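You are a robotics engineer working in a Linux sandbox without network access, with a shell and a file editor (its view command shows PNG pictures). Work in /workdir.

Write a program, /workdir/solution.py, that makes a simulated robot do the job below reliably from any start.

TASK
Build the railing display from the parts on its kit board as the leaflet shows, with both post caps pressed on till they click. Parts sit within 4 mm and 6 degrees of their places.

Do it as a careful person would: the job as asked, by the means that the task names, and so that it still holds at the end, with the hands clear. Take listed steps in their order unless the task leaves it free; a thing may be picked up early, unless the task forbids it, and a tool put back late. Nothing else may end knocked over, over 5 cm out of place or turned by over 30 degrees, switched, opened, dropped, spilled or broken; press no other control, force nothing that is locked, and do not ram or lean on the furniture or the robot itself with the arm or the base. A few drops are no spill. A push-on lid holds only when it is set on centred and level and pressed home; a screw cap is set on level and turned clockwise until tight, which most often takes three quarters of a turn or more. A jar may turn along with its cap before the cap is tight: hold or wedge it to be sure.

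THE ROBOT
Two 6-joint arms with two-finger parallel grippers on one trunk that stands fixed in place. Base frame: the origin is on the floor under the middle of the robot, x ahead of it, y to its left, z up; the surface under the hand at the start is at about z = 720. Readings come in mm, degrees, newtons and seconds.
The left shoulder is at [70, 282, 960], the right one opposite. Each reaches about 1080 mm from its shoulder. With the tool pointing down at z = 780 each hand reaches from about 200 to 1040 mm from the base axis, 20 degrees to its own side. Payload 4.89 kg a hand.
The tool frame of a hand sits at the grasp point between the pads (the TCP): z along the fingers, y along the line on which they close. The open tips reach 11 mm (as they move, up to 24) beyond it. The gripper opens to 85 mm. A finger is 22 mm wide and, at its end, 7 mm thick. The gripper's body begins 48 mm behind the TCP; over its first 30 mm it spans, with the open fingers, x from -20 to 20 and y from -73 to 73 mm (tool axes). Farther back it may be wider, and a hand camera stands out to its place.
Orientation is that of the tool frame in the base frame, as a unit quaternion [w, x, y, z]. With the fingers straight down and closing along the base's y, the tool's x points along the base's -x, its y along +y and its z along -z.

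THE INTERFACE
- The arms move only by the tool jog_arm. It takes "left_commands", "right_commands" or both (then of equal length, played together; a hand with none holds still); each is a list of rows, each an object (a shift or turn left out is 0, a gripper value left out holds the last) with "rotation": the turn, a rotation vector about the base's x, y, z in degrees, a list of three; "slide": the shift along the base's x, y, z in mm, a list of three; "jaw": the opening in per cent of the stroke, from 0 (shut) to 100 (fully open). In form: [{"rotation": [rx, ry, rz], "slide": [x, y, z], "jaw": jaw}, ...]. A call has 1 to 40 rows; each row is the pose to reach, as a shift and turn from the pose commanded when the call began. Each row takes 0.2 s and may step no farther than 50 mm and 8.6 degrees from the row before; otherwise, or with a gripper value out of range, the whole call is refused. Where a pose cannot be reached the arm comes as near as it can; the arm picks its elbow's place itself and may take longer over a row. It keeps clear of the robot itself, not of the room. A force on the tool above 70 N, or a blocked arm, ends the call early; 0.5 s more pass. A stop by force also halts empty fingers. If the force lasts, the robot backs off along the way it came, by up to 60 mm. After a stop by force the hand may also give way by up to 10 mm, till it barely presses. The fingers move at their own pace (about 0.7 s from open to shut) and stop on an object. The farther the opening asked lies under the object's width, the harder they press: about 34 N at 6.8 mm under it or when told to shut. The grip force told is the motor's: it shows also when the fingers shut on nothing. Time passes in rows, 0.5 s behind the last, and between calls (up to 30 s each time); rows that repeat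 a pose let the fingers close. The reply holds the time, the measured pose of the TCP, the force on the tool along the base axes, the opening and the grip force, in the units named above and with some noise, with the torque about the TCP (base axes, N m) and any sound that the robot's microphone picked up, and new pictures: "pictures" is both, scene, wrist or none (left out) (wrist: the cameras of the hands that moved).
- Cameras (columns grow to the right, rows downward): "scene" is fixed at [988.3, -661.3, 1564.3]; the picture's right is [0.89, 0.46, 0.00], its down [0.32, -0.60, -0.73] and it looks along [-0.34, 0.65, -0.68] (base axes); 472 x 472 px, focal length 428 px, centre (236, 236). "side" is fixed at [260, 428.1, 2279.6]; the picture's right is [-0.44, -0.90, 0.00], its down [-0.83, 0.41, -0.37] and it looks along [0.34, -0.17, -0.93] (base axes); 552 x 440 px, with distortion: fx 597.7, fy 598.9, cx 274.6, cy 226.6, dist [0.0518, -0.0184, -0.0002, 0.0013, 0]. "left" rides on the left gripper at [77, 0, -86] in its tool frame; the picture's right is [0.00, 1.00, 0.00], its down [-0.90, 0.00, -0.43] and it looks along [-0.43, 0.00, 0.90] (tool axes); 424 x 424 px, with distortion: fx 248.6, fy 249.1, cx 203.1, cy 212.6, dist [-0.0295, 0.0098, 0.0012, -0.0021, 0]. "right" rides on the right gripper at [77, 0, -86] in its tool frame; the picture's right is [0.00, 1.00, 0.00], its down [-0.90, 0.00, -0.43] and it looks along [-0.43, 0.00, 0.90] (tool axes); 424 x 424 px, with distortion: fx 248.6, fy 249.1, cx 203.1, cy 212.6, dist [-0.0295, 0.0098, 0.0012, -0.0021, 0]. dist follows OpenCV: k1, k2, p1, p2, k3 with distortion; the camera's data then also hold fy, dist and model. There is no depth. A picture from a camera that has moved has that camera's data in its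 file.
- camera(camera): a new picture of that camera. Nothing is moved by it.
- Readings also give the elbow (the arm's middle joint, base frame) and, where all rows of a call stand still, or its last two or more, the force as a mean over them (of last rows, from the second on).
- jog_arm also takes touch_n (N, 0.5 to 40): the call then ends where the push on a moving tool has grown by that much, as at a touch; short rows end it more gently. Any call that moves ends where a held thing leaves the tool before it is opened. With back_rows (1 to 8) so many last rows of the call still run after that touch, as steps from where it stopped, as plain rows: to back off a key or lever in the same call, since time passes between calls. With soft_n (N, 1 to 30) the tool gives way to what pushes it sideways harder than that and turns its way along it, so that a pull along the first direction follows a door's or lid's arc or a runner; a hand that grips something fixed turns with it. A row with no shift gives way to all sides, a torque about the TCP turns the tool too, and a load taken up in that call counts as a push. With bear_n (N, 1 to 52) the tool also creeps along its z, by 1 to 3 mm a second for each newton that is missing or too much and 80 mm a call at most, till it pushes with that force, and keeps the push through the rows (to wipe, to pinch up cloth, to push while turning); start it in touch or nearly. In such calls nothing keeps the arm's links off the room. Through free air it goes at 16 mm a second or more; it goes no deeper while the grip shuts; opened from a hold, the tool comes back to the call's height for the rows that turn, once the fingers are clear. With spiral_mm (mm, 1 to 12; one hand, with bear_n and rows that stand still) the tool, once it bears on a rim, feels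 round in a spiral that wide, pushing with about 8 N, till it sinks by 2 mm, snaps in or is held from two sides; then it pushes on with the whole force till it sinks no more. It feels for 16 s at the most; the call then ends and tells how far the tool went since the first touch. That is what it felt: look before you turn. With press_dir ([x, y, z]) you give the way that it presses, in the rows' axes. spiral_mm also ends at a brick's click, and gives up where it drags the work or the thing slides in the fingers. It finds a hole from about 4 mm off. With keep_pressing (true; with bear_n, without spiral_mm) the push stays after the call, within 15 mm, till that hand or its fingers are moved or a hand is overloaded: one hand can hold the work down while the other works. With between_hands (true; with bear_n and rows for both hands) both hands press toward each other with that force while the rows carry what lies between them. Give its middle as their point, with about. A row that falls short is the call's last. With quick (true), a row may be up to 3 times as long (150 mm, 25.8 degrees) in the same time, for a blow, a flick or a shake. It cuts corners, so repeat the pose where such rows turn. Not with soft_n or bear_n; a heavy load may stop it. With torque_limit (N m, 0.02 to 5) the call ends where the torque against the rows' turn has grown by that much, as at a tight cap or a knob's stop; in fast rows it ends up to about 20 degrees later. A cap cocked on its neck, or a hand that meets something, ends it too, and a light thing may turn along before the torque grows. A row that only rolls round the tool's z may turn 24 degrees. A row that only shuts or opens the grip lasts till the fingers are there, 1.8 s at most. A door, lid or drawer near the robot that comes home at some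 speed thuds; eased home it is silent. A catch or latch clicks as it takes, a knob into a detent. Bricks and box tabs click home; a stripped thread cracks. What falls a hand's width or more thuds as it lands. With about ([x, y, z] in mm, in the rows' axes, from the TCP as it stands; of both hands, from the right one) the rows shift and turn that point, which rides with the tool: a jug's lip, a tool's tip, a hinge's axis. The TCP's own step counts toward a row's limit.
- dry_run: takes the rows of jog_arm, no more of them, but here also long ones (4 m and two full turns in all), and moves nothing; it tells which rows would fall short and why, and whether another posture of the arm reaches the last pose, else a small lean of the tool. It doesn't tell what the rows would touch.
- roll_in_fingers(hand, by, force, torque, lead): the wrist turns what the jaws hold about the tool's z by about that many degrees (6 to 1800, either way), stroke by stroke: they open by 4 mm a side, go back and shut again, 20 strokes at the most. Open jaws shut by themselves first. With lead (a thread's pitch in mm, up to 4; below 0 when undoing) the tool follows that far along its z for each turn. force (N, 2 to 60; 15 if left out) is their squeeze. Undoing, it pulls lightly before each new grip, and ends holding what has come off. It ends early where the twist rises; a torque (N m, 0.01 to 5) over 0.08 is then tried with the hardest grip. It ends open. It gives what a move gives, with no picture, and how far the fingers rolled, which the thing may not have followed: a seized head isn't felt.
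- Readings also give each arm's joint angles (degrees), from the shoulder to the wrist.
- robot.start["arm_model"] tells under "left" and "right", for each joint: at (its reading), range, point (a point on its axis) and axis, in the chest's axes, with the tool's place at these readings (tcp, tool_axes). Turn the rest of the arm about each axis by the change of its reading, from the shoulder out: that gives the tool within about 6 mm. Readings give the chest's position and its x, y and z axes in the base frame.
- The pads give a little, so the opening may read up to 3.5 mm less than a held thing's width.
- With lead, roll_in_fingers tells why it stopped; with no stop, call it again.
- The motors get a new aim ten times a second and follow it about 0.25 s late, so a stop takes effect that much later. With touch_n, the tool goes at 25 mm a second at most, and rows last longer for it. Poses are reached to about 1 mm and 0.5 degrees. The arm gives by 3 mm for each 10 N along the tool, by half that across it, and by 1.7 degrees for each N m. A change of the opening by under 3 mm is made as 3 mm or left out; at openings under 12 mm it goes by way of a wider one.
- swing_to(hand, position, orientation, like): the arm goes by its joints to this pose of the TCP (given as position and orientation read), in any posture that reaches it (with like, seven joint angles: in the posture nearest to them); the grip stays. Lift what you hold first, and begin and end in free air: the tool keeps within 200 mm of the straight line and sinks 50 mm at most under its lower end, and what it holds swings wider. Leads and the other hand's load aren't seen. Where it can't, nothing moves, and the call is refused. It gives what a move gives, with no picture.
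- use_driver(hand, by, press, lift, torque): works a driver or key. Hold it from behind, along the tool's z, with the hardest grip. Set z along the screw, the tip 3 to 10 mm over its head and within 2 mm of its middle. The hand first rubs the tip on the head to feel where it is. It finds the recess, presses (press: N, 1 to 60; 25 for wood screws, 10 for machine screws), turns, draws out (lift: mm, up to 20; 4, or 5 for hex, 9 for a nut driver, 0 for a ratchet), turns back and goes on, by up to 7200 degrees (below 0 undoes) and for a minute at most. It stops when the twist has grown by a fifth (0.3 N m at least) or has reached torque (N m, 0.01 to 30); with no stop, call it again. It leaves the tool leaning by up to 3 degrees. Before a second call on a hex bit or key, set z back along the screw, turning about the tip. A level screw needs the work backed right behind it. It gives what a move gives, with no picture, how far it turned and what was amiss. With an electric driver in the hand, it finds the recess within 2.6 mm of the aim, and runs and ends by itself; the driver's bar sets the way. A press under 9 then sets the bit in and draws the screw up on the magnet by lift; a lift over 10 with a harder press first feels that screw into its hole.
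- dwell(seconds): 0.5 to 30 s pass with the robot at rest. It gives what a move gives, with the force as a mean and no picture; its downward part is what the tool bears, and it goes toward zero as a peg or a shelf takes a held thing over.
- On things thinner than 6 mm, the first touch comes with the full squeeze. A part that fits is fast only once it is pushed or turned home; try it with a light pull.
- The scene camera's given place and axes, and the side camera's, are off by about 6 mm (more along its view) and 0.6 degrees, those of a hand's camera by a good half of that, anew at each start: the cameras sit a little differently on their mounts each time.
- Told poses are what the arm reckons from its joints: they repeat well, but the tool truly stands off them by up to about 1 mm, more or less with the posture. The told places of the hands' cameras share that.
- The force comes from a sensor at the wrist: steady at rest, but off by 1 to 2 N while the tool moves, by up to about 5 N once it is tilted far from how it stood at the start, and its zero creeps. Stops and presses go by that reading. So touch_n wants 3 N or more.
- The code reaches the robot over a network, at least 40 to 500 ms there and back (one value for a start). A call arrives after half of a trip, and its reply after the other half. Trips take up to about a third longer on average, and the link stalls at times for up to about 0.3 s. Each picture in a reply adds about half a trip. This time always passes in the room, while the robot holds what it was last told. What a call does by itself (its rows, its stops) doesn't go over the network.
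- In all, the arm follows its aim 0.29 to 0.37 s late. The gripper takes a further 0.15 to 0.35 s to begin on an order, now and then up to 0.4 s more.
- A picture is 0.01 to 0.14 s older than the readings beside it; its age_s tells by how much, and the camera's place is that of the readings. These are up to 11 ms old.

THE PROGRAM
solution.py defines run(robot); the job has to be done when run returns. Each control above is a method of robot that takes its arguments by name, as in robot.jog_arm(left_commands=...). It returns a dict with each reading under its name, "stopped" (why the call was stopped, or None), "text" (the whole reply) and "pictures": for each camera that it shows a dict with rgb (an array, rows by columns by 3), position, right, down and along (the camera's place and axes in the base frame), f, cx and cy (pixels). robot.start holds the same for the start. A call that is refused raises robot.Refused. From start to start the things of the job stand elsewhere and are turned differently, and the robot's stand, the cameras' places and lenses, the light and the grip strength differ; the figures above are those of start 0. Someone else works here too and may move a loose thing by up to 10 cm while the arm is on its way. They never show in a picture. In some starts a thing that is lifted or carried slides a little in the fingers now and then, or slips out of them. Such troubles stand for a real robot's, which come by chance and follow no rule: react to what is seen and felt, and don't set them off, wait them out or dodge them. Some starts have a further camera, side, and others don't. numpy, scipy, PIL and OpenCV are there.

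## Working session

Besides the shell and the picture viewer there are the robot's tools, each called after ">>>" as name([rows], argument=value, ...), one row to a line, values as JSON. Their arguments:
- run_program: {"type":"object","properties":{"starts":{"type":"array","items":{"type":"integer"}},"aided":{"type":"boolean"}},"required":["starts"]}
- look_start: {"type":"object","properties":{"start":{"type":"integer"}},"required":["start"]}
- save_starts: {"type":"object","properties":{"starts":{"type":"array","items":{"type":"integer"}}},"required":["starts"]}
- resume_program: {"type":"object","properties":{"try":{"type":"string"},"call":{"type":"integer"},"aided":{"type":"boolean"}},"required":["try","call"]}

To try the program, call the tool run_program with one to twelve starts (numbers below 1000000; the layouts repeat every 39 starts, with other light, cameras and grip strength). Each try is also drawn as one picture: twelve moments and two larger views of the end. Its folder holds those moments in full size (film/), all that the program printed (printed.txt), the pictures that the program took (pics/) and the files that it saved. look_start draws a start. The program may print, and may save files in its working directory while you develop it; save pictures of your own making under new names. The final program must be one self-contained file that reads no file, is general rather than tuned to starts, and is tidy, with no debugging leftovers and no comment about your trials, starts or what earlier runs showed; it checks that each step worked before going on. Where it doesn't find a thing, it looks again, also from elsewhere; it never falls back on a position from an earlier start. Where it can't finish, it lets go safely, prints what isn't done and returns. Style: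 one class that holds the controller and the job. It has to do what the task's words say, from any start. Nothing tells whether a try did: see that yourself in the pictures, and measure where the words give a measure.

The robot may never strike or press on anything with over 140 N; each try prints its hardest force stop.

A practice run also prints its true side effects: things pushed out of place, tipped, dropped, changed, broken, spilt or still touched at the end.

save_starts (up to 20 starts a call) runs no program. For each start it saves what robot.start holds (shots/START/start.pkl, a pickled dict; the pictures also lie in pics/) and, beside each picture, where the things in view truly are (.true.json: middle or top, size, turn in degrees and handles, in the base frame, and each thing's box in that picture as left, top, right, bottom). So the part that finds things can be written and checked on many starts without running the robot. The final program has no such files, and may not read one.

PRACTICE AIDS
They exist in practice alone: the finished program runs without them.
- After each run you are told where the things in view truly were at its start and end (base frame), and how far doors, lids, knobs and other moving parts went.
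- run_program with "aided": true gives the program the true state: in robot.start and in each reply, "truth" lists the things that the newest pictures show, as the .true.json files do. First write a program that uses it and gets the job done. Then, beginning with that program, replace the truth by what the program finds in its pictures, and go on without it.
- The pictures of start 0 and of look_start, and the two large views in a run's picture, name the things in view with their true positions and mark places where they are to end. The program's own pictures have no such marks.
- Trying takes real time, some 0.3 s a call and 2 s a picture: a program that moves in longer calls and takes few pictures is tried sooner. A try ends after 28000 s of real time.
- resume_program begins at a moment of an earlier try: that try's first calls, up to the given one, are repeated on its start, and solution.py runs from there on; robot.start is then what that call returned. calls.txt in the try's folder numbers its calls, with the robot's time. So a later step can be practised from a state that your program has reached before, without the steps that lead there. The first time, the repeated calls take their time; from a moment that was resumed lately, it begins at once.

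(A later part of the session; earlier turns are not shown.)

```bash
cd /workdir && ls && wc -l src/*.py && cat res.sh && cat solution.py && ls runs | tail -20
```

```text
build.py
dev
fallback_021.py
grips
pics
res.sh
runs
shots
solution.py
src
src_013
src_021
start0
sub.py
surv
tools.py
v
   271 src/a_geometry.py
   183 src/b_parts.py
   254 src/c_vision.py
   254 src/d_search.py
   322 src/e_plan.py
   771 src/f_job.py
  2055 total
#!/bin/bash
# res.sh [run call]: write the dev stub
if [ -z "$1" ]; then F="None"; else F="resumed('$1',$2)"; fi
cat > /workdir/solution.py <<EE
import sys; sys.path.insert(0,'/workdir/dev')
from dbg import *
def run(robot): go(robot,$F)
EE
import sys; sys.path.insert(0,'/workdir/dev')
from dbg import *
def run(robot): go(robot,None)
020_start38
020_start4
020_start6
020_start9
021_start52
021_start53
022_start52
023_start4
024_start15
024_start16
024_start17
024_start18
024_start20
024_start21
024_start22
024_start23
024_start24
024_start26
024_start27
024_start9
```

```bash
cd /workdir && cat src/a_geometry.py src/b_parts.py
```

```text
"""Builds the railing display from the parts on its kit board.

The hand cameras are calibrated on the kit itself and every part is found by fitting the
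edges of its model to the pictures.  A planner picks the hand, the grasp and, where one
grasp isn't enough, a place to set the part down.  Each part is measured again in the
fingers, lowered by touch while the other hand watches, and then checked in new pictures.

Lengths are in mm and angles in degrees.  A pose is a 4 x 4 matrix.  "Site" axes have their
origin under the middle of the display's base, x away from the robot and y along the base.
"""
from collections import Counter
from contextlib import suppress
from functools import lru_cache
from itertools import product, takewhile
from types import SimpleNamespace as Record

import cv2
import numpy as np
from scipy.sparse.csgraph import dijkstra
from scipy.spatial.transform import Rotation

# ---------------------------------------------------------------------------- poses

DOWN = np.diag([-1.0, 1.0, -1.0])
UP = np.array([0.0, 0.0, 1.0])
norm = np.linalg.norm


def rot(axis, degrees):
    """Rotation matrices about the x, y or z axis."""
    angle = np.radians(np.asarray(degrees, float))
    i = "xyz".index(axis)
    j, k = (i + 1) % 3, (i + 2) % 3
    turn = np.zeros(angle.shape + (3, 3))
    turn[..., i, i] = 1
    turn[..., j, j] = turn[..., k, k] = np.cos(angle)
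    turn[..., k, j] = np.sin(angle)
    turn[..., j, k] = -np.sin(angle)
    return turn


def pose(place=(0, 0, 0), turn=np.eye(3)):
    place, turn = np.asarray(place, float), np.asarray(turn, float)
    frame = np.zeros(np.broadcast_shapes(place.shape[:-1], turn.shape[:-2]) + (4, 4))
    frame[..., :3, :3], frame[..., :3, 3], frame[..., 3, 3] = turn, place, 1
    return frame


def inverse(frame):
    back = np.swapaxes(frame[..., :3, :3], -1, -2)
    return pose(-(back @ frame[..., :3, 3:])[..., 0], back)


def apply(frame, points):
    return np.asarray(points, float) @ frame[:3, :3].T + frame[:3, 3]


def unit(vectors):
    return vectors / (norm(vectors, axis=-1, keepdims=True) + 1e-12)


def nudge(frame, twist, pivot):
    """The pose after a turn about the pivot (twist[3:]) and a shift (twist[:3])."""
    turn = Rotation.from_rotvec(twist[3:], degrees=True).as_matrix()
    return pose(pivot - turn @ pivot + twist[:3], turn) @ frame


def twist_between(start, end, point=(0, 0, 0)):
    """How a point that rides on a pose shifts, and how the pose turns, from start to end."""
    turn = Rotation.from_matrix(end[:3, :3] @ start[:3, :3].T).as_rotvec(degrees=True)
    return np.r_[apply(end, point) - apply(start, point), turn]


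def straight(start, end, step):
    """Poses on the straight way to the end, at most step mm and 6 degrees apart."""
    twist = twist_between(start, end)
    count = int(max(norm(twist[:3]) / step, norm(twist[3:]) / 6)) + 1
    return np.array([nudge(start, twist * (i + 1) / count, start[:3, 3]) for i in range(count)])


def angle_between(a, b):
    return np.degrees(np.arccos(np.clip(np.sum(unit(a) * unit(b), -1), -1, 1)))


# ---------------------------------------------------------------------------- solids
# A solid is a box with rounded edges, kept as one row of 16 numbers:
# its axes (9), its middle (3), its half sizes (3) and the radius that is added all round.


def solid(middle, half, turn=np.eye(3), radius=0.0):
    middle, turn = np.asarray(middle, float), np.asarray(turn, float)
    row = np.zeros(np.broadcast_shapes(middle.shape[:-1], turn.shape[:-2]) + (16,))
    row[..., :9] = turn.reshape(turn.shape[:-2] + (9,))
    row[..., 9:12], row[..., 12:15], row[..., 15] = middle, half, radius
    return row


def block(low, high):
    return solid(np.add(low, high) / 2, np.abs(np.subtract(high, low)) / 2)


def capsule(start, end, radius):
    axis = unit(end - start)
    side = unit(np.cross(axis, [0.31, 0.53, 0.79]))
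    half = norm(end - start, axis=-1, keepdims=True) / 2 * UP
    return solid((start + end) / 2, half, np.stack([side, np.cross(axis, side), axis], -1), radius)


def unpack(solids):
    axes = solids[..., :9].reshape(solids.shape[:-1] + (3, 3))
    return axes, solids[..., 9:12], solids[..., 12:15], solids[..., 15]


def placed(frames, solids):
    """The solids moved to one pose, or to each of many."""
    axes, middle, half, radius = unpack(solids)
    turn = frames[..., None, :3, :3]
    middle = (turn @ middle[..., None])[..., 0] + frames[..., None, :3, 3]
    return solid(middle, half, turn @ axes, radius)


def padded(solids, room):
    return solids + room * np.eye(16)[15]


def separation(first, second):
    """Gaps between pairs of solids along their best separating axis; negative on overlap."""
    axes_a, middle_a, a, radius_a = unpack(first)
    axes_b, middle_b, b, radius_b = unpack(second)
    turn = np.swapaxes(axes_a, 1, 2) @ axes_b
    size = np.abs(turn)
    shift = np.einsum("nij,ni->nj", axes_a, middle_b - middle_a)
    faces_a = np.abs(shift) - a - np.einsum("nij,nj->ni", size, b)
    faces_b = np.abs(np.einsum("nij,ni->nj", turn, shift)) - b - np.einsum("nij,ni->nj", size, a)
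    i, j = [1, 2, 0], [2, 0, 1]
    across = (np.abs(shift[:, j, None] * turn[:, i] - shift[:, i, None] * turn[:, j])
              - a[:, i, None] * size[:, j] - a[:, j, None] * size[:, i]
              - b[:, None, i] * size[:, :, j] - b[:, None, j] * size[:, :, i])
    length = np.sqrt(np.maximum(1 - turn ** 2, 1e-9))
    edges = np.where(length > 0.03, across / length, -np.inf).max((1, 2))
    return np.maximum(np.maximum(faces_a.max(1), faces_b.max(1)), edges) - radius_a - radius_b


def bounds(solids):
    axes, middle, half, radius = unpack(solids)
    reach = (np.abs(axes) @ half[..., None])[..., 0] + radius[..., None]
    return middle - reach, middle + reach


def gaps(bodies, obstacles, limit=40.0):
    """For poses x solids: how far each solid is from the nearest obstacle, up to the limit."""
    flat = bodies.reshape(-1, 16)
    result = np.full(len(flat), limit)
    if len(flat) and len(obstacles):
        (low, high), (their_low, their_high) = bounds(flat), bounds(obstacles)
        near = np.ones((len(flat), len(obstacles)), bool)
        for k in range(3):
            near &= low[:, None, k] < their_high[:, k] + limit
            near &= high[:, None, k] > their_low[:, k] - limit
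        rows, columns = np.nonzero(near)
        for start in range(0, len(rows), 20000):
            i, j = rows[start:start + 20000], columns[start:start + 20000]
            np.minimum.at(result, i, separation(flat[i], obstacles[j]))
    return result.reshape(bodies.shape[:-1])


def hidden(points, eye, solids, inset=0.3):
    """Which points have a solid between them and the eye."""
    if not len(points):
        return np.zeros(0, bool)
    axes, middle, half, radius = unpack(solids)
    half = half + 0.9 * radius[:, None] - inset
    centre = points.mean(0)
    sight = capsule(eye, centre, norm(points - centre, axis=1).max())
    near = separation(np.broadcast_to(sight, solids.shape), solid(middle, half, axes)) < 0
    axes, middle, half = axes[near], middle[near], half[near, None]
    start = (points - middle[:, None]) @ axes
    way = (eye - points) @ axes + 1e-9
    first, second = (-half - start) / way, (half - start) / way
    enter = np.maximum(np.minimum(first, second).max(2), 0)
    leave = np.minimum(np.maximum(first, second).min(2), 0.95)
    return (enter < leave).any(0)


# ---------------------------------------------------------------------------- the robot

HANDS = ("left", "right")
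OTHER = {"left": "right", "right": "left"}
MIRROR = {"left": np.diag([1.0, -1.0, 1.0, 1.0]), "right": np.eye(4)}
SHOULDER = np.array([60.0, -420.0, 960.0])
UPPER_ARM, FOREARM, SIDE_STEP, WRIST, TOOL = 425.0, 392.0, 134.0, 100.0, 242.0
JOINT_LOW = np.array([-120.0, -50.0, 16.0, -55.0, 22.0, -170.0])
JOINT_HIGH = np.array([120.0, 100.0, 150.0, 260.0, 158.0, 170.0])
CAMERA_PLACE, CAMERA_SLANT = np.array([77.0, 0.0, -86.0]), 25.5
STROKE = 85.0


def arm_points(joints):
    """Shoulder, elbow, three wrist points and the tool's turn for the right arm's joints."""
    swing, lift, elbow, nod, tilt, roll = np.moveaxis(np.asarray(joints, float), -1, 0)
    plane, pitch = rot("z", swing), lift + elbow - nod
    shoulder = SHOULDER + 0 * plane[..., 0]
    middle = shoulder + UPPER_ARM * (plane @ rot("y", lift))[..., 2]
    first = middle + FOREARM * (plane @ rot("y", lift + elbow))[..., 2]
    second = first + SIDE_STEP * plane[..., 1]
    wrist = plane @ rot("y", pitch)
    turn = wrist @ rot("x", 90 - tilt) @ DOWN @ rot("z", roll)
    return shoulder, middle, first, second, second + WRIST * wrist[..., 0], turn


def tool_pose(hand, joints):
    *_, wrist, turn = arm_points(joints)
    return MIRROR[hand] @ pose(wrist + TOOL * turn[..., 2], turn) @ MIRROR[hand]


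def solve_arm(hand, tools):
    """Joint angles for tool poses, and by how many degrees they stay inside their limits."""
    tools = MIRROR[hand] @ tools @ MIRROR[hand]
    x, y, z = np.moveaxis(tools[..., :3, 3] - TOOL * tools[..., :3, 2] - SHOULDER, -1, 0)
    radius = np.maximum(np.hypot(x, y), SIDE_STEP)
    swing = np.arctan2(y, x) - np.arcsin(SIDE_STEP / radius)
    turn = rot("z", -np.degrees(swing)) @ tools[..., :3, :3] @ DOWN
    pitch = np.arctan2(turn[..., 0, 2], turn[..., 2, 2])
    tilt = np.arccos(np.clip(-turn[..., 1, 2], -1, 1))
    roll = -np.arctan2(turn[..., 1, 0], turn[..., 1, 1])
    out = np.sqrt(radius ** 2 - SIDE_STEP ** 2) - WRIST * np.cos(pitch)
    up = z + WRIST * np.sin(pitch)
    bend = (out ** 2 + up ** 2 - UPPER_ARM ** 2 - FOREARM ** 2) / (2 * UPPER_ARM * FOREARM)
    elbow = np.arccos(np.clip(bend, -1, 1))
    lift = np.arctan2(out, up) - np.arctan2(FOREARM * np.sin(elbow), UPPER_ARM + FOREARM * np.cos(elbow))
    joints = np.degrees(np.stack([swing, lift, elbow, lift + elbow - pitch, tilt, roll], -1))
    return joints, joint_room(joints)


def joint_room(joints):
    return np.minimum(joints - JOINT_LOW, JOINT_HIGH - joints).min(-1)


def fingertip(opening):
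    """How far the tips reach beyond the TCP: they swing forward as they close."""
    return np.sqrt(57.15 ** 2 - (opening / 2 - 5) ** 2) - 32.1


def gripper_solids(narrow, wide):
    """Two fingers that sweep between two openings, then their links, the palm and the camera."""
    tip, rear = fingertip(narrow), fingertip(wide)
    fingers, links = [], []
    for side in (1, -1):
        inner, outer = side * narrow / 2, side * wide / 2
        fingers.append(block((-11, inner, rear - 38), (11, outer + side * 13, tip)))
        for start, end, width, thickness in (
                ((side * 12.7, -76), (outer + side * 8, rear - 41), 19.5, 7),
                ((side * 61, -64 - wide / 4), (outer + side * 21, rear - 43), 14, 10)):
            along = np.r_[0, np.subtract(end, start)]
            links.append(solid(np.r_[0, np.add(start, end) / 2], (width, thickness, norm(along) / 2 + 4),
                               rot("x", -np.degrees(np.arctan2(along[1], along[2])))))
    body = [block((-19, -42, -102), (19, 42, -48)), block((-56, -20, -120), (-30, 20, -81)),
            solid((82.5, 0, -98), (14, 15, 13), rot("y", -CAMERA_SLANT)),
            solid((55, 0, -115), (20, 6, 5), rot("y", -CAMERA_SLANT)),
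            solid((0, 0, -200), (0, 0, 68), radius=41)]
    return np.array(fingers + links + body)


def link_solids(hand, joints):
    """Capsules round the wrist, the forearm, the elbow and the upper arm."""
    shoulder, elbow, first, second, third, _ = (
        point * np.diag(MIRROR[hand])[:3] for point in arm_points(joints))
    side, ahead = unit(second - first), unit(third - second)
    return np.stack([capsule(second - 25 * ahead, third, 46), capsule(first - 25 * side, second, 50),
                     capsule(elbow, first, 43), capsule(elbow + 15 * side, elbow + 138 * side, 60),
                     capsule(shoulder + 138 * side, elbow + 138 * side, 65)], -2)
from a_geometry import *  # BUILD


# ---------------------------------------------------------------------------- the kit


def ring(half_x, half_y, z, centre=(0, 0)):
    return np.array([(centre[0] + i * half_x, centre[1] + j * half_y, z)
                     for i, j in ((1, -1), (1, 1), (-1, 1), (-1, -1))], float)


def circle(radius, z, centre=(0, 0), count=20):
    return rot("z", np.arange(count) * 360 / count)[:, :, 0] * radius + (*centre, z)


def loft(rings, colour, spacing=6.0):
    """Sample points on the edges of a surface that is stretched over rings.

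    The first and the last ring only close the surface.  Each sample holds its place, its
    edge's direction, the ways across both faces that meet there, whether the edge shows
    only as an outline, and its colour.
    """
    samples = []
    count = len(rings[0])

    def edge(start, end, one, other, smooth):
        pieces = int(np.clip(round(norm(end - start) / spacing), 1, 24))
        for share in (np.arange(pieces) + 0.5) / pieces:
            samples.append(np.r_[start + share * (end - start), unit(end - start), one, other, smooth, colour])

    for k, i in product(range(1, len(rings) - 1), range(count)):
        here, above, below, j = rings[k], rings[k + 1], rings[k - 1], (i + 1) % count
        middle = here[i] + here[j]
        edge(here[i], here[j], (above[i] + above[j] - middle) / 2, (below[i] + below[j] - middle) / 2, False)
        if k < len(rings) - 2 and abs(above[i, 2] - here[i, 2]) > 3:
            edge(above[i], here[i], here[j] - here[i], here[i - 1] - here[i], count > 4)
    return np.array(samples)


def stack(levels, colour, centre=(0, 0), outline=ring, spacing=6.0):
    """The edges of a closed body from its cross sections (half sizes, then height)."""
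    rings = [outline(*level, centre) for level in levels]
    lid = [np.roll(rings[k], len(rings[k]) // 2, 0) for k in (0, -1)]
    return loft([lid[0], *rings, lid[1]], colour, spacing)


def tube(outer, inner, height, colour):
    rings = [ring(inner, inner, 0), ring(outer, outer, 0), ring(outer, outer, height), ring(inner, inner, height)]
    walls = [placed(pose(turn=rot("z", turn)), block((inner, -outer, 0), (outer, outer, height))[None])[0]
             for turn in (0, 90, 180, 270)]
    return loft(rings + rings[:2], colour), walls


def hole(radius, wall, z, depth, colour, centre=(0, 0)):
    return loft([circle(radius + wall, z, centre), circle(radius, z, centre), circle(radius, z - depth, centre)], colour)


def turns(count, flip_height=None):
    """Poses that map a body onto itself: turns about z and, if given a height, end over end."""
    spins = pose(turn=rot("z", np.arange(count) * 360 / count))
    if flip_height is None:
        return spins
    return np.concatenate([spins, spins @ pose((0, 0, flip_height), rot("x", 180))])


def shape(name, colour, size, edges, solids, symmetry, shade=None, **more):
    """A model.  Its origin is under its middle; shade stands in for solids in sight tests."""
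    edges = np.concatenate(edges)
    return Record(name=name, colour=colour, size=np.array(size, float), middle=np.array([0, 0, size[2] / 2]),
                  points=edges[:, :3], tangents=edges[:, 3:6], across=edges[:, 6:12].reshape(-1, 2, 3),
                  smooth=edges[:, 12] > 0, colours=edges[:, 13].astype(int), solids=np.array(solids),
                  shade=np.array(solids if shade is None else shade), symmetry=symmetry, **more)


WHITE, BLACK, CEDAR, SILVER, WALNUT, PINE = range(6)
PLATE, POST_TOP, POST_Y, HOLE_PITCH = 28.0, 138.0, 170.0, 47.0
BOARD_THICKNESS, BOARD_MIDDLE, BOARD_HALF = 11.0, np.array([-45.0, 0.0]), np.array([155.0, 500.0])
RACK_MIDDLE = np.array([-55.0, -370.0])
HOLES = HOLE_PITCH * np.arange(-2, 3)


def base_shape():
    edges = [stack([(70, 220, 0), (70, 220, PLATE)], WALNUT),
             stack([(4.9, PLATE), (4.9, PLATE + 10), (2.8, PLATE + 14)], SILVER, outline=circle)[::2]]
    solids = [block((-70, -220, 0), (70, 220, PLATE)), block((-4, -4, PLATE), (4, 4, PLATE + 14))]
    shade = solids[:1]
    for y in (POST_Y, -POST_Y):
        edges.append(stack([(24.3, 24.3, PLATE), (24.3, 24.3, POST_TOP - 4), (20.3, 20.3, POST_TOP)], SILVER, (0, y)))
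        solids.append(block((-24.3, y - 24.3, PLATE), (24.3, y + 24.3, POST_TOP)))
        shade.append(block((-24.3, y - 24.3, PLATE), (24.3, y + 24.3, POST_TOP - 4)))
    board = stack([(*BOARD_HALF, -BOARD_THICKNESS), (*BOARD_HALF, 0)], PINE, BOARD_MIDDLE)
    fixed = [block((*BOARD_MIDDLE - BOARD_HALF, -BOARD_THICKNESS), (*BOARD_MIDDLE + BOARD_HALF, 0)),
             block((*RACK_MIDDLE - (19, 118), 0), (*RACK_MIDDLE + (19, 118), 30))]
    return shape("base", WALNUT, (140, 440, PLATE), edges + [board], solids + fixed, turns(1), shade + fixed)


def collar_shape():
    edges, walls = tube(37, 29.7, 18, WHITE)
    return shape("collar", WHITE, (74, 74, 18), [edges], walls, turns(4))


def sleeve_shape():
    edges, walls = tube(28, 25, 220, WHITE)
    edges, brackets = [edges], []
    for z in (41, 171):
        for y, half, height in ((0, 15.8, 4), (17.8, 2, 18), (-17.8, 2, 18)):
            edges.append(stack([(9, half, z), (9, half, z + height)], BLACK, (37, y), spacing=4))
            brackets.append(block((28, y - half, z), (46, y + half, z + height)))
    return shape("sleeve", WHITE, (56, 56, 220), edges, walls + brackets, turns(1))


def support_shape():
    rings = [circle(5.5, 0), circle(11.8, 0), circle(11.8, 45), circle(5.5, 45)]
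    edges = loft(rings + rings[:2], WHITE, 4)
    edges = edges[(edges[:, 12] == 0) | (norm(edges[:, :2], axis=1) > 6)]
    return shape("support", WHITE, (23.6, 23.6, 45), [edges], [block((-11, -11, 0), (11, 11, 45))],
                 turns(24, 45), [block((-8, -8, 0), (8, 8, 45))])


def rail_shape(name, colour, height, through):
    edges = [stack([(140.5, 15, 0), (140.5, 15, height)], colour)]
    holes = np.concatenate([hole(8.6, 6, height, 20, colour, (x, 0)) for x in HOLES])
    edges.append(holes)
    if through:
        under = holes.copy()
        under[:, :12] *= np.tile([1, -1, -1], 4)
        under[:, 2] += height
        edges.append(under)
    return shape(name, colour, (281, 30, height), edges, [block((-140.5, -15, 0), (140.5, 15, height))], turns(2))


def baluster_shape():
    edges = stack([(6.3, 0), (7.7, 3), (7.7, 143), (6.3, 146)], BLACK, outline=circle)
    from_middle = np.abs(edges[:, 2] - 73)
    edges = edges[(edges[:, 12] > 0) & (from_middle < 70) | (from_middle > 72.9)]
    return shape("baluster", BLACK, (15.6, 15.6, 146), [edges], [block((-7.5, -7.5, 0), (7.5, 7.5, 146))],
                 turns(24, 146), [block((-4.5, -4.5, 0), (4.5, 4.5, 146))])


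def hand_rail_shape():
    edges = [stack([(140.5, 24, 12), (140.5, 24, 23), (137.5, 21, 26)], CEDAR)]
    solids = [block((-140.5, -24, 12), (140.5, 24, 26))]
    for y in (19.9, -19.9):
        flange = stack([(119, 4.1, 0), (119, 4.1, 12)], CEDAR, (0, y))
        edges.append(flange[flange[:, 2] < 11.9])
        solids.append(block((-119, y - 4.1, 0), (119, y + 4.1, 12)))
    slab = edges[0]
    slab[:, 12] = slab[:, 2] > 24
    edges[0] = slab[(slab[:, 2] > 22) | (np.abs(slab[:, 0]) > 119)]
    shade = [block((-140.5, -24, 12), (140.5, 24, 23)), *solids[1:]]
    return shape("hand rail", CEDAR, (281, 48, 26), edges, solids, turns(2), shade)


def cap_shape():
    edges = stack([(21, 21, 0), (24.4, 24.4, 4), (24.4, 24.4, 10), (30, 30, 10), (30, 30, 20.5), (16, 16, 34)],
                  BLACK, spacing=5)
    core = [block((-30, -30, 10), (30, 30, 20.5)), block((-24.4, -24.4, 4), (24.4, 24.4, 10))]
    return shape("cap", BLACK, (60, 60, 34), [edges], core + [block((-22, -22, 0), (22, 22, 34))], turns(4),
                 core + [block((-16, -16, 0), (16, 16, 34))])


def leaflet_shape():
    """The sheet on its stand, in axes along the sheet."""
    solids = [block((0, -210, -2), (8, 210, 310)), block((0, -210, 60), (40, 210, 310)), block((0, -210, 150), (90, 210, 310))]
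    return shape("leaflet", WHITE, (1, 420, 308), [stack([(0.3, 210, 0), (0.3, 210, 308)], WHITE)], solids, turns(1))


BASE, COLLAR, SLEEVE, SUPPORT = base_shape(), collar_shape(), sleeve_shape(), support_shape()
BOTTOM_RAIL, GUIDE_RAIL = rail_shape("bottom rail", WHITE, 30, False), rail_shape("guide rail", SILVER, 22, True)
BALUSTER, HAND_RAIL, CAP, LEAFLET = baluster_shape(), hand_rail_shape(), cap_shape(), leaflet_shape()
POSTS = BASE.shade[1:3]

# The furniture round the kit, in site axes.
TABLE_LOW, TABLE_HIGH = np.array([-230.0, -615.0]), np.array([327.0, 617.0])
ROOM = np.array([
    block((*TABLE_LOW, -700), (*TABLE_HIGH, -BOARD_THICKNESS)),
    block((338, -1500, -700), (500, 1000, 1500)),                  # wall behind
    block((-1500, 668, -700), (500, 900, 1500)),                   # wall on the left
    block((-1500, 640, -700), (-35, 900, 1500)),                   # door
    block((-286, -1500, -700), (327, -633, 151)),                  # workbench
    block((-372, -850, 100), (-245, -680, 280)),                   # the vice's jaws and handle,
    block((-245, -810, 100), (-155, -710, 235)),                   # its anvil
    block((-245, -850, 100), (-145, -670, 175))])                  # and its foot
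```

```bash
cd /workdir && cat src/c_vision.py
```

```text
from b_parts import *  # BUILD


# ---------------------------------------------------------------------------- pictures

TABLE_Z = 720.0
PINE_TINT = np.array([4.8, 0.23, 0.40])
OPPONENTS = np.array([[0.33, 0.34, 0.33], [0.8, 0.0, -0.8], [0.5, -1.0, 0.5]], np.float32)
COARSE_TO_FINE, FINE = (9, 6, 4, 3, 2, 2), (4, 3, 2, 2)

# Standard deviations of a pose before it is fitted: three shifts, then three turns.
LOOSE = np.array([15, 15, 8, 12, 12, 12.0])
RESTING = np.array([10, 10, 0.3, 0.05, 0.05, 10.0])
NEARLY = np.array([0.8, 0.8, 0.6, 0.1, 0.1, 0.2])
FIXED = np.array([0.1, 0.1, 0.1, 0.01, 0.01, 0.02])
ARM_ERROR = np.array([0.7, 0.7, 0.5, 0.06, 0.06, 0.06])
MOUNT_ERROR = np.array([4, 4, 4, 0.5, 0.5, 0.5])


def make_thing(model, frame):
    return Record(shape=model, pose=frame, holder=None, seated=False, handy=False, way_out=None, moves=0,
                  support=0.0, tint=0.0, seen=0.0)


def make_view(picture, hand, mount, robot):
    """A picture with its camera, the mount's correction and the robot's solids at that time."""
    left, _, right = np.linalg.svd(np.array([picture["right"], picture["down"], picture["along"]]).T)
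    rgb = picture["rgb"].astype(np.float32)
    logs = np.log(cv2.GaussianBlur(rgb, (0, 0), 0.9) + 2)
    return Record(
        hand=hand, mount=mount, robot=robot, told=pose(picture["position"], left @ right), drift=np.eye(4),
        focus=np.array([picture["f"], picture.get("fy", picture["f"])]),
        centre=np.array([picture["cx"], picture["cy"]]), lens=np.array(picture.get("dist", np.zeros(5))),
        size=np.array(rgb.shape[1::-1]), shades=cv2.GaussianBlur(255 * (rgb / 255) ** 0.8 @ OPPONENTS.T, (0, 0), 0.6),
        tints=np.dstack([logs[..., 1], logs[..., 0] - logs[..., 1], logs[..., 1] - logs[..., 2]]),
        pine=PINE_TINT, classes=None)


def camera_pose(view):
    return view.drift @ view.told @ view.mount.pose


def project(view, camera, points):
    """Pixels of points, and whether they fall inside the picture."""
    local = (points - camera[:3, 3]) @ camera[:3, :3]
    depth = np.maximum(local[..., 2], 5)
    x, y = local[..., 0] / depth, local[..., 1] / depth
    square = np.minimum(x * x + y * y, 2.5)
    k1, k2, p1, p2, k3 = view.lens
    bulge = 1 + square * (k1 + square * (k2 + square * k3))
    pixels = np.stack([x * bulge + 2 * p1 * x * y + p2 * (square + 2 * x * x),
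                       y * bulge + 2 * p2 * x * y + p1 * (square + 2 * y * y)], -1) * view.focus + view.centre
    return pixels, (depth > 20) & (pixels > 4).all(-1) & (pixels < view.size - 5).all(-1)


def sample(image, pixels, method=cv2.INTER_LINEAR):
    pixels = pixels.astype(np.float32)
    return cv2.remap(image, pixels[..., 0], pixels[..., 1], method, borderMode=cv2.BORDER_REPLICATE)


def balance(view, site, scenery, fallback):
    """Takes the kit board's colour in this picture as the reference for all other colours."""
    grid = np.array(list(product(np.linspace(-0.9, 0.9, 14), np.linspace(-0.97, 0.97, 40))))
    points = apply(site, np.c_[BOARD_MIDDLE + BOARD_HALF * grid, np.ones(len(grid))])
    camera = camera_pose(view)
    pixels, inside = project(view, camera, points)
    inside[inside] = ~hidden(points[inside], camera[:3, 3], np.concatenate([scenery, view.robot]))
    view.pine, view.classes = fallback, None
    if inside.sum() >= 25:
        view.pine = np.median(sample(view.tints, pixels[None, inside])[0], 0)


def colour_classes(view):
    """How well each pixel goes with each of the kit's colours, from 0 to 1."""
    if view.classes is None:
        light, red, yellow = np.moveaxis((view.tints - view.pine).astype(np.float32), -1, 0)

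        def ramp(value, no, yes):
            return np.clip((value - no) / (yes - no), 0, 1)

        grey = ramp(red, 0.2, 0.1) * ramp(light, -1.2, -0.8)
        view.classes = [
            grey * ramp(yellow + 0.45 * red, -0.05, -0.17),
            ramp(light, -0.6, -1.0) * ramp(red - 0.3 * yellow, 0.38, 0.22),
            ramp(red + yellow, 0.35, 0.55) * ramp(red, 0.15, 0.28) * ramp(yellow, 0.0, 0.12),
            grey * ramp(yellow + 0.45 * red, -0.02, -0.12),
            ramp(red, 0.0, 0.1) * ramp(red, 0.42, 0.3) * ramp(yellow, -0.2, -0.08) * ramp(yellow, 0.35, 0.22)
            * ramp(light, -0.1, -0.3) * ramp(light, -1.3, -1.0),
            ramp(np.hypot(red, yellow), 0.22, 0.1) * ramp(light, -0.8, -0.4)]
    return view.classes


def class_at(view, colours, pixels):
    """For rows of pixels, how well each row goes with the colour that is expected of it."""
    values = np.zeros(pixels.shape[:2], np.float32)
    for colour in np.unique(colours):
        values[colours == colour] = sample(colour_classes(view)[colour], pixels[colours == colour])
    return values


# ---------------------------------------------------------------------------- fitting models


def visible_edges(view, thing, scenery):
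    """The edge samples of a thing that this view shows, with their weights and outward sides."""
    model, camera = thing.shape, camera_pose(view)
    local = inverse(thing.pose) @ camera
    pixels, shown = project(view, local, model.points)
    sight = local[:3, 3] - model.points
    distance = norm(sight, axis=1)
    normal = unit(np.cross(sight, model.tangents))
    widths = np.einsum("nij,nj->ni", model.across, normal) * (1, -1) * (view.focus[0] / distance)[:, None]
    facing = widths > 0
    outline = facing[:, 0] != facing[:, 1]
    shown &= np.where(model.smooth, outline, facing.any(1))
    shown &= np.abs(np.sum(sight * model.tangents, 1)) < 0.96 * distance
    index = np.nonzero(shown)[0]
    solids = np.concatenate([placed(thing.pose, model.shade), scenery, view.robot])
    index = index[~hidden(apply(thing.pose, model.points[index]), camera[:3, 3], solids)]
    narrowest = np.where(facing, widths, np.inf).min(1)
    weight = np.where(model.smooth, 1.0, np.clip(narrowest / 3, 0.15, 1)) * np.where(outline, 1.0, 0.6)
    inward = np.where(facing[:, :1], normal, -normal)
    return Record(index=index, weight=weight[index], outline=outline[index], inward=inward[index])


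def match_edges(view, thing, edges, reach):
    """Looks across each model edge for the picture's edge, up to reach pixels away."""
    model = thing.shape
    local = inverse(thing.pose) @ camera_pose(view)
    points = model.points[edges.index]
    pixels = project(view, local, points)[0]
    along = unit(project(view, local, points + 0.3 * model.tangents[edges.index])[0] - pixels)
    normal = along[:, ::-1] * (1, -1)
    normal *= np.sign(np.sum(normal * (project(view, local, points + 0.3 * edges.inward)[0] - pixels), 1))[:, None]
    steps = np.arange(-2 * reach - 4, 2 * reach + 5) / 2
    line = pixels[:, None] + normal[:, None] * steps[:, None]
    profile = sum(sample(view.shades, line + k * along[:, None], cv2.INTER_CUBIC) for k in (-1.5, 0, 1.5)) / 3
    slope = norm(profile[:, 4:-2] - profile[:, 2:-4], axis=2)
    tint = class_at(view, model.colours[edges.index], line)
    inner, outer = tint[:, 8:], tint[:, :-8]
    likely = 0.5 + inner * np.where(edges.outline[:, None], 1.3 - outer, 0.5)
    middle, steps = slope[:, 1:-1], steps[4:-4]
    peak = (middle >= slope[:, :-2]) & (middle > slope[:, 2:]) & (middle > 2)
    merit = peak * np.sqrt(np.minimum(middle, 30)) * likely * np.exp(-0.5 * (steps / (0.6 * reach)) ** 2)
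    rows, best = np.arange(len(points)), merit.argmax(1)
    before, top, after = slope[rows, best], slope[rows, best + 1], slope[rows, best + 2]
    offset = steps[best] + np.clip(0.25 * (before - after) / np.minimum(before - 2 * top + after, -1e-6), -0.3, 0.3)
    strength = np.where(peak[rows, best], np.minimum(top / 9, 1), 0)
    return Record(points=points, normal=normal, target=pixels + normal * offset[:, None], offset=offset,
                  weight=edges.weight * strength, tint=inner[:, 2 * reach])


def edge_equations(view, thing, match):
    """Misses in pixels, the points, and how each miss changes as its point moves."""
    camera = camera_pose(view)
    points = apply(thing.pose, match.points)
    local = (points - camera[:3, 3]) @ camera[:3, :3]
    pull = match.normal * view.focus / local[:, 2:]
    pull = np.c_[pull, -np.sum(pull * local[:, :2], 1) / local[:, 2]] @ camera[:3, :3].T
    return np.sum((project(view, camera, points)[0] - match.target) * match.normal, 1), points, pull


def unknown(owner, field, sigma, pivot, axes=np.eye(3)):
    """A pose to be fitted, with how far it may be from its present value along the given axes."""
    start = getattr(owner, field)
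    scale = np.kron(np.eye(2), axes.T) / sigma[:, None]
    return Record(owner=owner, field=field, start=start, pivot=np.asarray(pivot, float), belief=scale.T @ scale)


def free_pose(thing, sigma, axes=np.eye(3), pivot=None):
    item = unknown(thing, "pose", sigma, thing.shape.middle if pivot is None else pivot, axes)
    if thing.shape.name in ("support", "baluster"):
        item.belief[3:, 3:] += 100 * np.outer(thing.pose[:3, 2], thing.pose[:3, 2])
    return item


def fit(views, things, unknowns, others, reaches=COARSE_TO_FINE):
    """Adjusts poses of things, drifts of views and camera mounts till models and pictures agree.

    The other things only hide what is behind them.  Leaves on each thing how well it fits.
    """
    slot = {id(item.owner): 6 * i for i, item in enumerate(unknowns)}
    pairs = []
    for level, reach in enumerate(reaches):
        if level in (0, len(reaches) - 3):
            pairs = edge_pairs(views, things, others)
        matches = [match_edges(view, thing, edges, reach) for view, thing, edges in pairs]
        for _ in range(2):
            matrix, vector = np.zeros((6 * len(unknowns),) * 2), np.zeros(6 * len(unknowns))
            pivots = [apply(getattr(item.owner, item.field), item.pivot) for item in unknowns]
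            for i, item in enumerate(unknowns):
                part = slice(6 * i, 6 * i + 6)
                matrix[part, part] = item.belief
                vector[part] = item.belief @ twist_between(item.start, getattr(item.owner, item.field), item.pivot)
            for (view, thing, _), match in zip(pairs, matches):
                miss, points, pull = edge_equations(view, thing, match)
                told = view.drift @ view.told
                movers = [(thing, points, pull), (view, points, -pull),
                          (view.mount, apply(inverse(told), points), -pull @ told[:3, :3])]
                columns, slopes = [], []
                for owner, where, way in movers:
                    if id(owner) in slot:
                        first = slot[id(owner)]
                        columns += range(first, first + 6)
                        slopes += [way, np.radians(np.cross(where - pivots[first // 6], way))]
                if columns:
                    slopes = np.hstack(slopes)
                    weighted = slopes.T * (match.weight / (1 + (miss / (0.22 * reach)) ** 2))
                    matrix[np.ix_(columns, columns)] += weighted @ slopes
                    vector[columns] += weighted @ miss
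            step = -np.linalg.solve(matrix, vector).reshape(-1, 6)
            for item, twist, pivot in zip(unknowns, step, pivots):
                setattr(item.owner, item.field, nudge(getattr(item.owner, item.field), twist, pivot))
    judge(pairs, things)


def solids_of(things, field="solids"):
    return np.concatenate([np.zeros((0, 16))] + [placed(thing.pose, getattr(thing.shape, field)) for thing in things])


def edge_pairs(views, things, others):
    pairs = []
    for thing in things:
        scenery = solids_of([other for other in [*things, *others] if other is not thing], "shade")
        for view in views:
            edges = visible_edges(view, thing, scenery)
            if len(edges.index) >= 6:
                pairs.append((view, thing, edges))
    return pairs


def judge(pairs, things, slack=0.8):
    """Notes on each thing how much of it was seen, and how well edges and colours bear it out."""
    for thing in things:
        totals = np.zeros(3)
        for view, owner, edges in pairs:
            if owner is thing:
                match = match_edges(view, thing, edges, max(2, int(2 * slack)))
                totals += (edges.weight.sum(), match.weight @ np.exp(-0.5 * (match.offset / slack) ** 2),
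                           edges.weight @ match.tint)
        thing.seen, (thing.support, thing.tint) = totals[0], totals[1:] / (totals[0] + 5)


def merit(thing):
    return thing.support * min(1.0, 0.4 + thing.tint)


def likeliest(rivals, lead=0.0):
    """Of rival fits, the one with the most edges that are borne out nearly as well as the best one's.

    The first one starts with a lead, and in doubt a part is taken to be the right way up.
    """
    par = 0.72 * max(map(merit, rivals))
    return max(rivals, key=lambda rival: (merit(rival) - par + 0.01 * rival.pose[2, 2]) * rival.seen + lead * (rival is rivals[0]))
```

```bash
cd /workdir && cat src/d_search.py
```

```text
from c_vision import *  # BUILD


# ---------------------------------------------------------------------------- finding the parts

CELL, LAYER, MARGIN = 4.0, 6.0, 64
LEVELS = (PLATE, 0.0, -BOARD_THICKNESS)
TRUSTED = 0.47
MODELS = {model.name: model for model in
          (BASE, COLLAR, SLEEVE, SUPPORT, BOTTOM_RAIL, GUIDE_RAIL, BALUSTER, HAND_RAIL, CAP, LEAFLET)}


def pixel_weights(view, site, known):
    """Maps of the pixels that no known thing fills, and of those with only table or board behind."""
    camera = camera_pose(view)
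    eye = camera[:3, 3]
    pixels = np.stack(np.meshgrid(*(np.arange(2, size, 4) for size in view.size)), -1)
    rays = np.dstack([(pixels - view.centre) / view.focus, np.ones(pixels.shape[:2])]) @ camera[:3, :3].T
    rays = (rays / np.maximum(-rays[..., 2:], 0.2)).reshape(-1, 3)
    ground = eye + rays * (eye[2] - site[2, 3] - 4)
    table = apply(inverse(site), ground + rays * (4 + BOARD_THICKNESS))[:, :2]
    plain = ((table > TABLE_LOW) & (table < TABLE_HIGH)).all(1) & ~hidden(ground, eye, placed(site, ROOM))
    clear = ~hidden(ground, eye, np.concatenate([known, view.robot]), -2.5)
    return [cv2.resize(mask.reshape(pixels.shape[:2]).astype(np.float32), tuple(view.size)) for mask in (clear, plain)]


def flat_grid(low, high):
    xs, ys = np.arange(low[0], high[0], CELL), np.arange(low[1], high[1], CELL)
    return np.stack([*np.meshgrid(xs, ys, indexing="ij"), np.zeros((len(xs), len(ys)))], -1)


def ground_level(places):
    """The height of the base's plate, the board or the table under places in site axes."""
    return np.select([(np.abs(places[..., :2]) < BASE.size[:2] / 2).all(-1),
                      (np.abs(places[..., :2] - BOARD_MIDDLE) < BOARD_HALF).all(-1)], LEVELS[:2], LEVELS[2])


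def colour_volume(views, weights, site, grid, colour):
    """A function that tells, for a layer above a flat grid, how surely the colour fills each cell."""
    images = [np.dstack([colour_classes(view)[colour] * clear * (0.4 + 0.6 * plain), clear])
              for view, (clear, plain) in zip(views, weights)]

    @lru_cache(maxsize=None)
    def layer(number):
        total = np.zeros(grid.shape[:2] + (2,), np.float32)
        for view, image in zip(views, images):
            pixels, inside = project(view, inverse(site) @ camera_pose(view), grid + number * LAYER * UP)
            total += sample(image, pixels) * inside[..., None]
        return np.pad(total[..., 0] / (total[..., 1] + 0.3), MARGIN)

    return layer


def resting(model, turn, level):
    """The pose with that turn, the middle over the origin and the lowest point at that level."""
    x, y, _ = turn @ model.middle
    return pose((-x, -y, level - (model.points[model.colours == model.colour] @ turn.T)[:, 2].min()), turn)


def stances(model, tilted):
    """Groups of ways in which a part may stand or lie flat, or else lean, as far as its outline tells them apart."""
    def headings(first, last, step):
        return rot("z", np.arange(first, last, step))

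    if not tilted:
        lying = rot("x", 90)
        return {"base": [headings(-45, 46, 5)], "collar": [headings(0, 90, 10)], "cap": [headings(0, 90, 15)],
                "support": [[np.eye(3)], headings(0, 180, 20) @ lying],
                "baluster": [[np.eye(3)], headings(0, 180, 5) @ lying],
                "sleeve": [headings(0, 90, 15), headings(0, 180, 5) @ lying]}.get(model.name, [headings(0, 180, 3)])
    upright = rot("y", 90 * (model.size[0] > 100))
    spins = headings(0, 90, 90 if len(model.symmetry) > 4 else 30 if model is SLEEVE else 45)
    step = {"sleeve": 11, "baluster": 6}.get(model.name, 7 if model.size[0] > 100 else 22)
    return [[heading @ rot("x", lean) @ spin @ upright for spin in spins
             for heading in headings(0, 360, 360 / round(360 * np.sin(np.radians(lean)) / step))]
            for lean in np.arange(step if upright[0, 0] > 0.5 else 27, 89, step)]


def thinned(points, count):
    """So many of the points, spread evenly."""
    chosen, distance = [], np.full(len(points), np.inf)
    for _ in range(min(count, len(points))):
        chosen.append(distance.argmax())
        distance = np.minimum(distance, norm(points - points[chosen[-1]], axis=1))
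    return points[chosen]


@lru_cache(maxsize=None)
def templates(name, tilted):
    """For each stance of a part: the cells that it fills, and cells just beside it."""
    model = MODELS[name]
    own = model.colours == model.colour
    skin = np.concatenate([(model.points[own, None] + model.across[own] * share).reshape(-1, 3)
                           for share in (0.1, 0.3, 0.5)])
    body = thinned(skin, 130)
    ways = rot("z", np.arange(0, 360, 45))[:, :, 0]
    groups = []
    for group in stances(model, tilted):
        groups.append([])
        for turn in group:
            stance = resting(model, turn, 0)
            inside = apply(stance, body)
            beside = (inside[:, None] + 11 * ways).reshape(-1, 3)
            beside = beside[gaps(solid(beside, (0, 0, 0)), placed(stance, model.solids), 10) > 7]
            cells = [np.round(points / (CELL, CELL, LAYER)).astype(int) for points in (inside, thinned(beside, 110))]
            groups[-1].append((stance, *cells))
    return groups


def coarse_search(layer, grid, site, model, count, tilted=False):
    """The likeliest poses of a part in each group of stances, from the colour alone."""
    rows, columns = grid.shape[:2]
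    ground = ground_level(grid) * (model is not BASE)

    def mean(cells, level):
        total = np.zeros((rows, columns), np.float32)
        for i, j, k in cells + (MARGIN, MARGIN, round(level / LAYER)):
            total += layer(k)[i:i + rows, j:j + columns]
        return total / len(cells)

    found = []
    for group in templates(model.name, tilted):
        best, which = np.zeros((rows, columns), np.float32), np.zeros((rows, columns), int)
        for (number, (_, inside, beside)), level in product(enumerate(group), np.unique(ground)):
            score = (mean(inside, level) - 0.7 * mean(beside, level)) * (ground == level)
            which[score > best] = number
            best = np.maximum(best, score)
        for _ in range(count):
            cell = np.unravel_index(best.argmax(), best.shape)
            stance = group[which[cell]][0]
            if best[cell] > 0.08:
                found.append(site @ pose(grid[cell] + ground[cell] * UP) @ stance)
            best[(np.abs((grid - grid[cell]) @ stance[:3, :3]) < np.maximum(0.35 * model.size, 20)).all(2)] = 0
    return found


def look_alikes(model):
    """Poses, relative to a fitted one, in which the part has much the same outline."""
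    if model is SLEEVE:
        return turns(4, model.size[2])
    rolls = {"bottom rail": [0, 90, 180, 270], "hand rail": [0, 180], "guide rail": [0, 90],
             "cap": [0, 180]}.get(model.name, [0])
    return pose(model.middle, rot("x", rolls)) @ pose(-model.middle)


def middle_of(thing):
    return apply(thing.pose, thing.shape.middle)


def best_fit(views, model, frames, others, sigma=LOOSE, reaches=COARSE_TO_FINE):
    """Fits a model from each of several poses and gives the one that the pictures bear out best."""
    rivals = [make_thing(model, frame) for frame in frames]
    for rival in rivals:
        fit(views, [rival], [free_pose(rival, sigma)], others, reaches)
    return likeliest(rivals)


def settled(views, thing, site, others):
    """A part that was found nearly flat on the board or the table, put exactly flat on it."""
    local = inverse(site) @ thing.pose
    axis = np.abs(local[2, :3]).argmax()
    normal = local[:3, axis] * np.sign(local[2, axis])
    x, y, _ = apply(local, thing.shape.middle)
    turn = Rotation.from_rotvec(np.cross(normal, UP)).as_matrix() @ local[:3, :3]
    lowest = apply(local, thing.shape.points)[:, 2].min()
    level = min(LEVELS, key=lambda height: abs(height - lowest))
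    if angle_between(normal, UP) > 5 or abs(level - lowest) > 5:
        return thing
    flat = best_fit(views, thing.shape, [site @ pose((x, y, 0)) @ resting(thing.shape, turn, level)], others, RESTING, FINE)
    return flat if flat.support > 0.93 * thing.support else thing


def refined(views, thing, site, others):
    """The best of the poses next to a fitted one: shifted or rolled a little, then its look-alikes."""
    model = thing.shape
    axis = model.size.argmax() if model.size.max() > 100 else 2
    for _ in range(2):
        if thing.support < 0.75:
            twists = [np.eye(6)[axis] * shift for shift in (0, -14, 14)] + [np.eye(6)[3 + axis] * turn for turn in (-20, 20)]
            thing = best_fit(views, model, [thing.pose @ nudge(np.eye(4), twist, model.middle) for twist in twists], others)
    thing = best_fit(views, model, thing.pose @ look_alikes(model), others, LOOSE, FINE)
    return settled(views, thing, site, others)


def clash(thing, site, others):
    """How far a part, as fitted, reaches into other things; negative where it floats clear of all."""
    if any(norm(middle_of(other) - middle_of(thing)) < 0.5 * np.median(thing.shape.size) for other in others):
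        return np.inf
    return -gaps(placed(thing.pose, thing.shape.solids), np.concatenate([placed(site, ROOM), solids_of(others)])).min()


def candidates(model, count, views, weights, site, grid, others, tilted):
    """Fitted poses for a part that is neither inside other things nor in the air."""
    layer = colour_volume(views, weights, site, grid, model.colour)
    rough = [frame for frame in coarse_search(layer, grid, site, model, count + 2, tilted)
             if clash(make_thing(model, frame), site, others) < 25]
    found, distinct = [], []
    for thing in sorted((best_fit(views, model, [frame], others) for frame in rough), key=merit, reverse=True)[:8 * count]:
        if len(distinct) < count and merit(thing) > 0.12 and clash(thing, site, others + distinct) < 20:
            thing = refined(views, thing, site, others + distinct)
            if merit(thing) > TRUSTED and abs(clash(thing, site, others + distinct)) < 6 and thing.seen > 30:
                found.append(thing)
                if merit(thing) > 0.6:
                    distinct.append(thing)
    return found


def search(models, views, site, others, low=TABLE_LOW - 20, high=TABLE_HIGH):
    """Looks for a list of parts in a stretch of the table, for clear and flat ones first; what is found is masked."""
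    wanted, found, grid = Counter(model.name for model in models), [], flat_grid(low, high)

    @lru_cache(maxsize=None)
    def rivals(tilted, masked):
        known = others + found[:masked]
        solids = np.concatenate([placed(site, POSTS), solids_of(known[1:], "shade")])
        weights = [pixel_weights(view, site, solids) for view in views]
        return [thing for name, count in (+wanted).items()
                for thing in candidates(MODELS[name], count, views, weights, site, grid, known, tilted)]

    for demand, tilted in ((0.65, False), (0.6, False), (0.6, True), (0.53, False), (0.53, True), (TRUSTED, False)):
        for thing in sorted(rivals(tilted, len(found)), key=merit, reverse=True) if +wanted else ():
            if wanted[thing.shape.name] and merit(thing) > demand and clash(thing, site, others + found) < 6:
                wanted[thing.shape.name] -= 1
                found.append(thing)
    return found


def search_leaflet(views, site, others):
    """The leaflet, which leans back on its stand somewhere behind the board."""
    frames = [site @ pose((x, y, -7), rot("y", 30)) for x in (135, 170) for y in range(-400, 460, 20)]
    leaflet = best_fit(views, LEAFLET, frames, others, np.array([12, 12, 1, 0.1, 1, 4]))
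    return [leaflet] if merit(leaflet) > TRUSTED and leaflet.seen > 30 else []


def search_base(views):
    """The display's base: its dark plate gives the rough place, which is then shifted and turned."""
    def fitted(frame):
        base = make_thing(BASE, frame)
        drifts = [unknown(view, "drift", MOUNT_ERROR, view.told[:3, 3]) for view in views]
        fit(views, [base], [free_pose(base, RESTING * (4, 4, 4, 1, 1, 1)), *drifts], [], (14, 12, 9, 6, 4, 3, 3))
        for item in drifts:
            item.owner.drift = item.start
        return base

    level = pose((0, 0, TABLE_Z + BOARD_THICKNESS))
    weights = [(pixel_weights(view, level, view.robot)[0], 1.0) for view in views]
    grid = flat_grid((450, -500), (1250, 900))
    rough = coarse_search(colour_volume(views, weights, level, grid, WALNUT), grid, level, BASE, 4)
    best = max(map(fitted, rough), key=merit, default=make_thing(BASE, level))
    shifts, spins = pose(np.outer(np.arange(-125, 126, 25), (0, 1, 0))), pose(turn=rot("z", np.arange(-15, 16, 3)))
    for changes in (shifts, spins, shifts, spins):
        if best.support < 0.66:
            best = max(map(fitted, best.pose @ changes), key=merit)
    return best
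```

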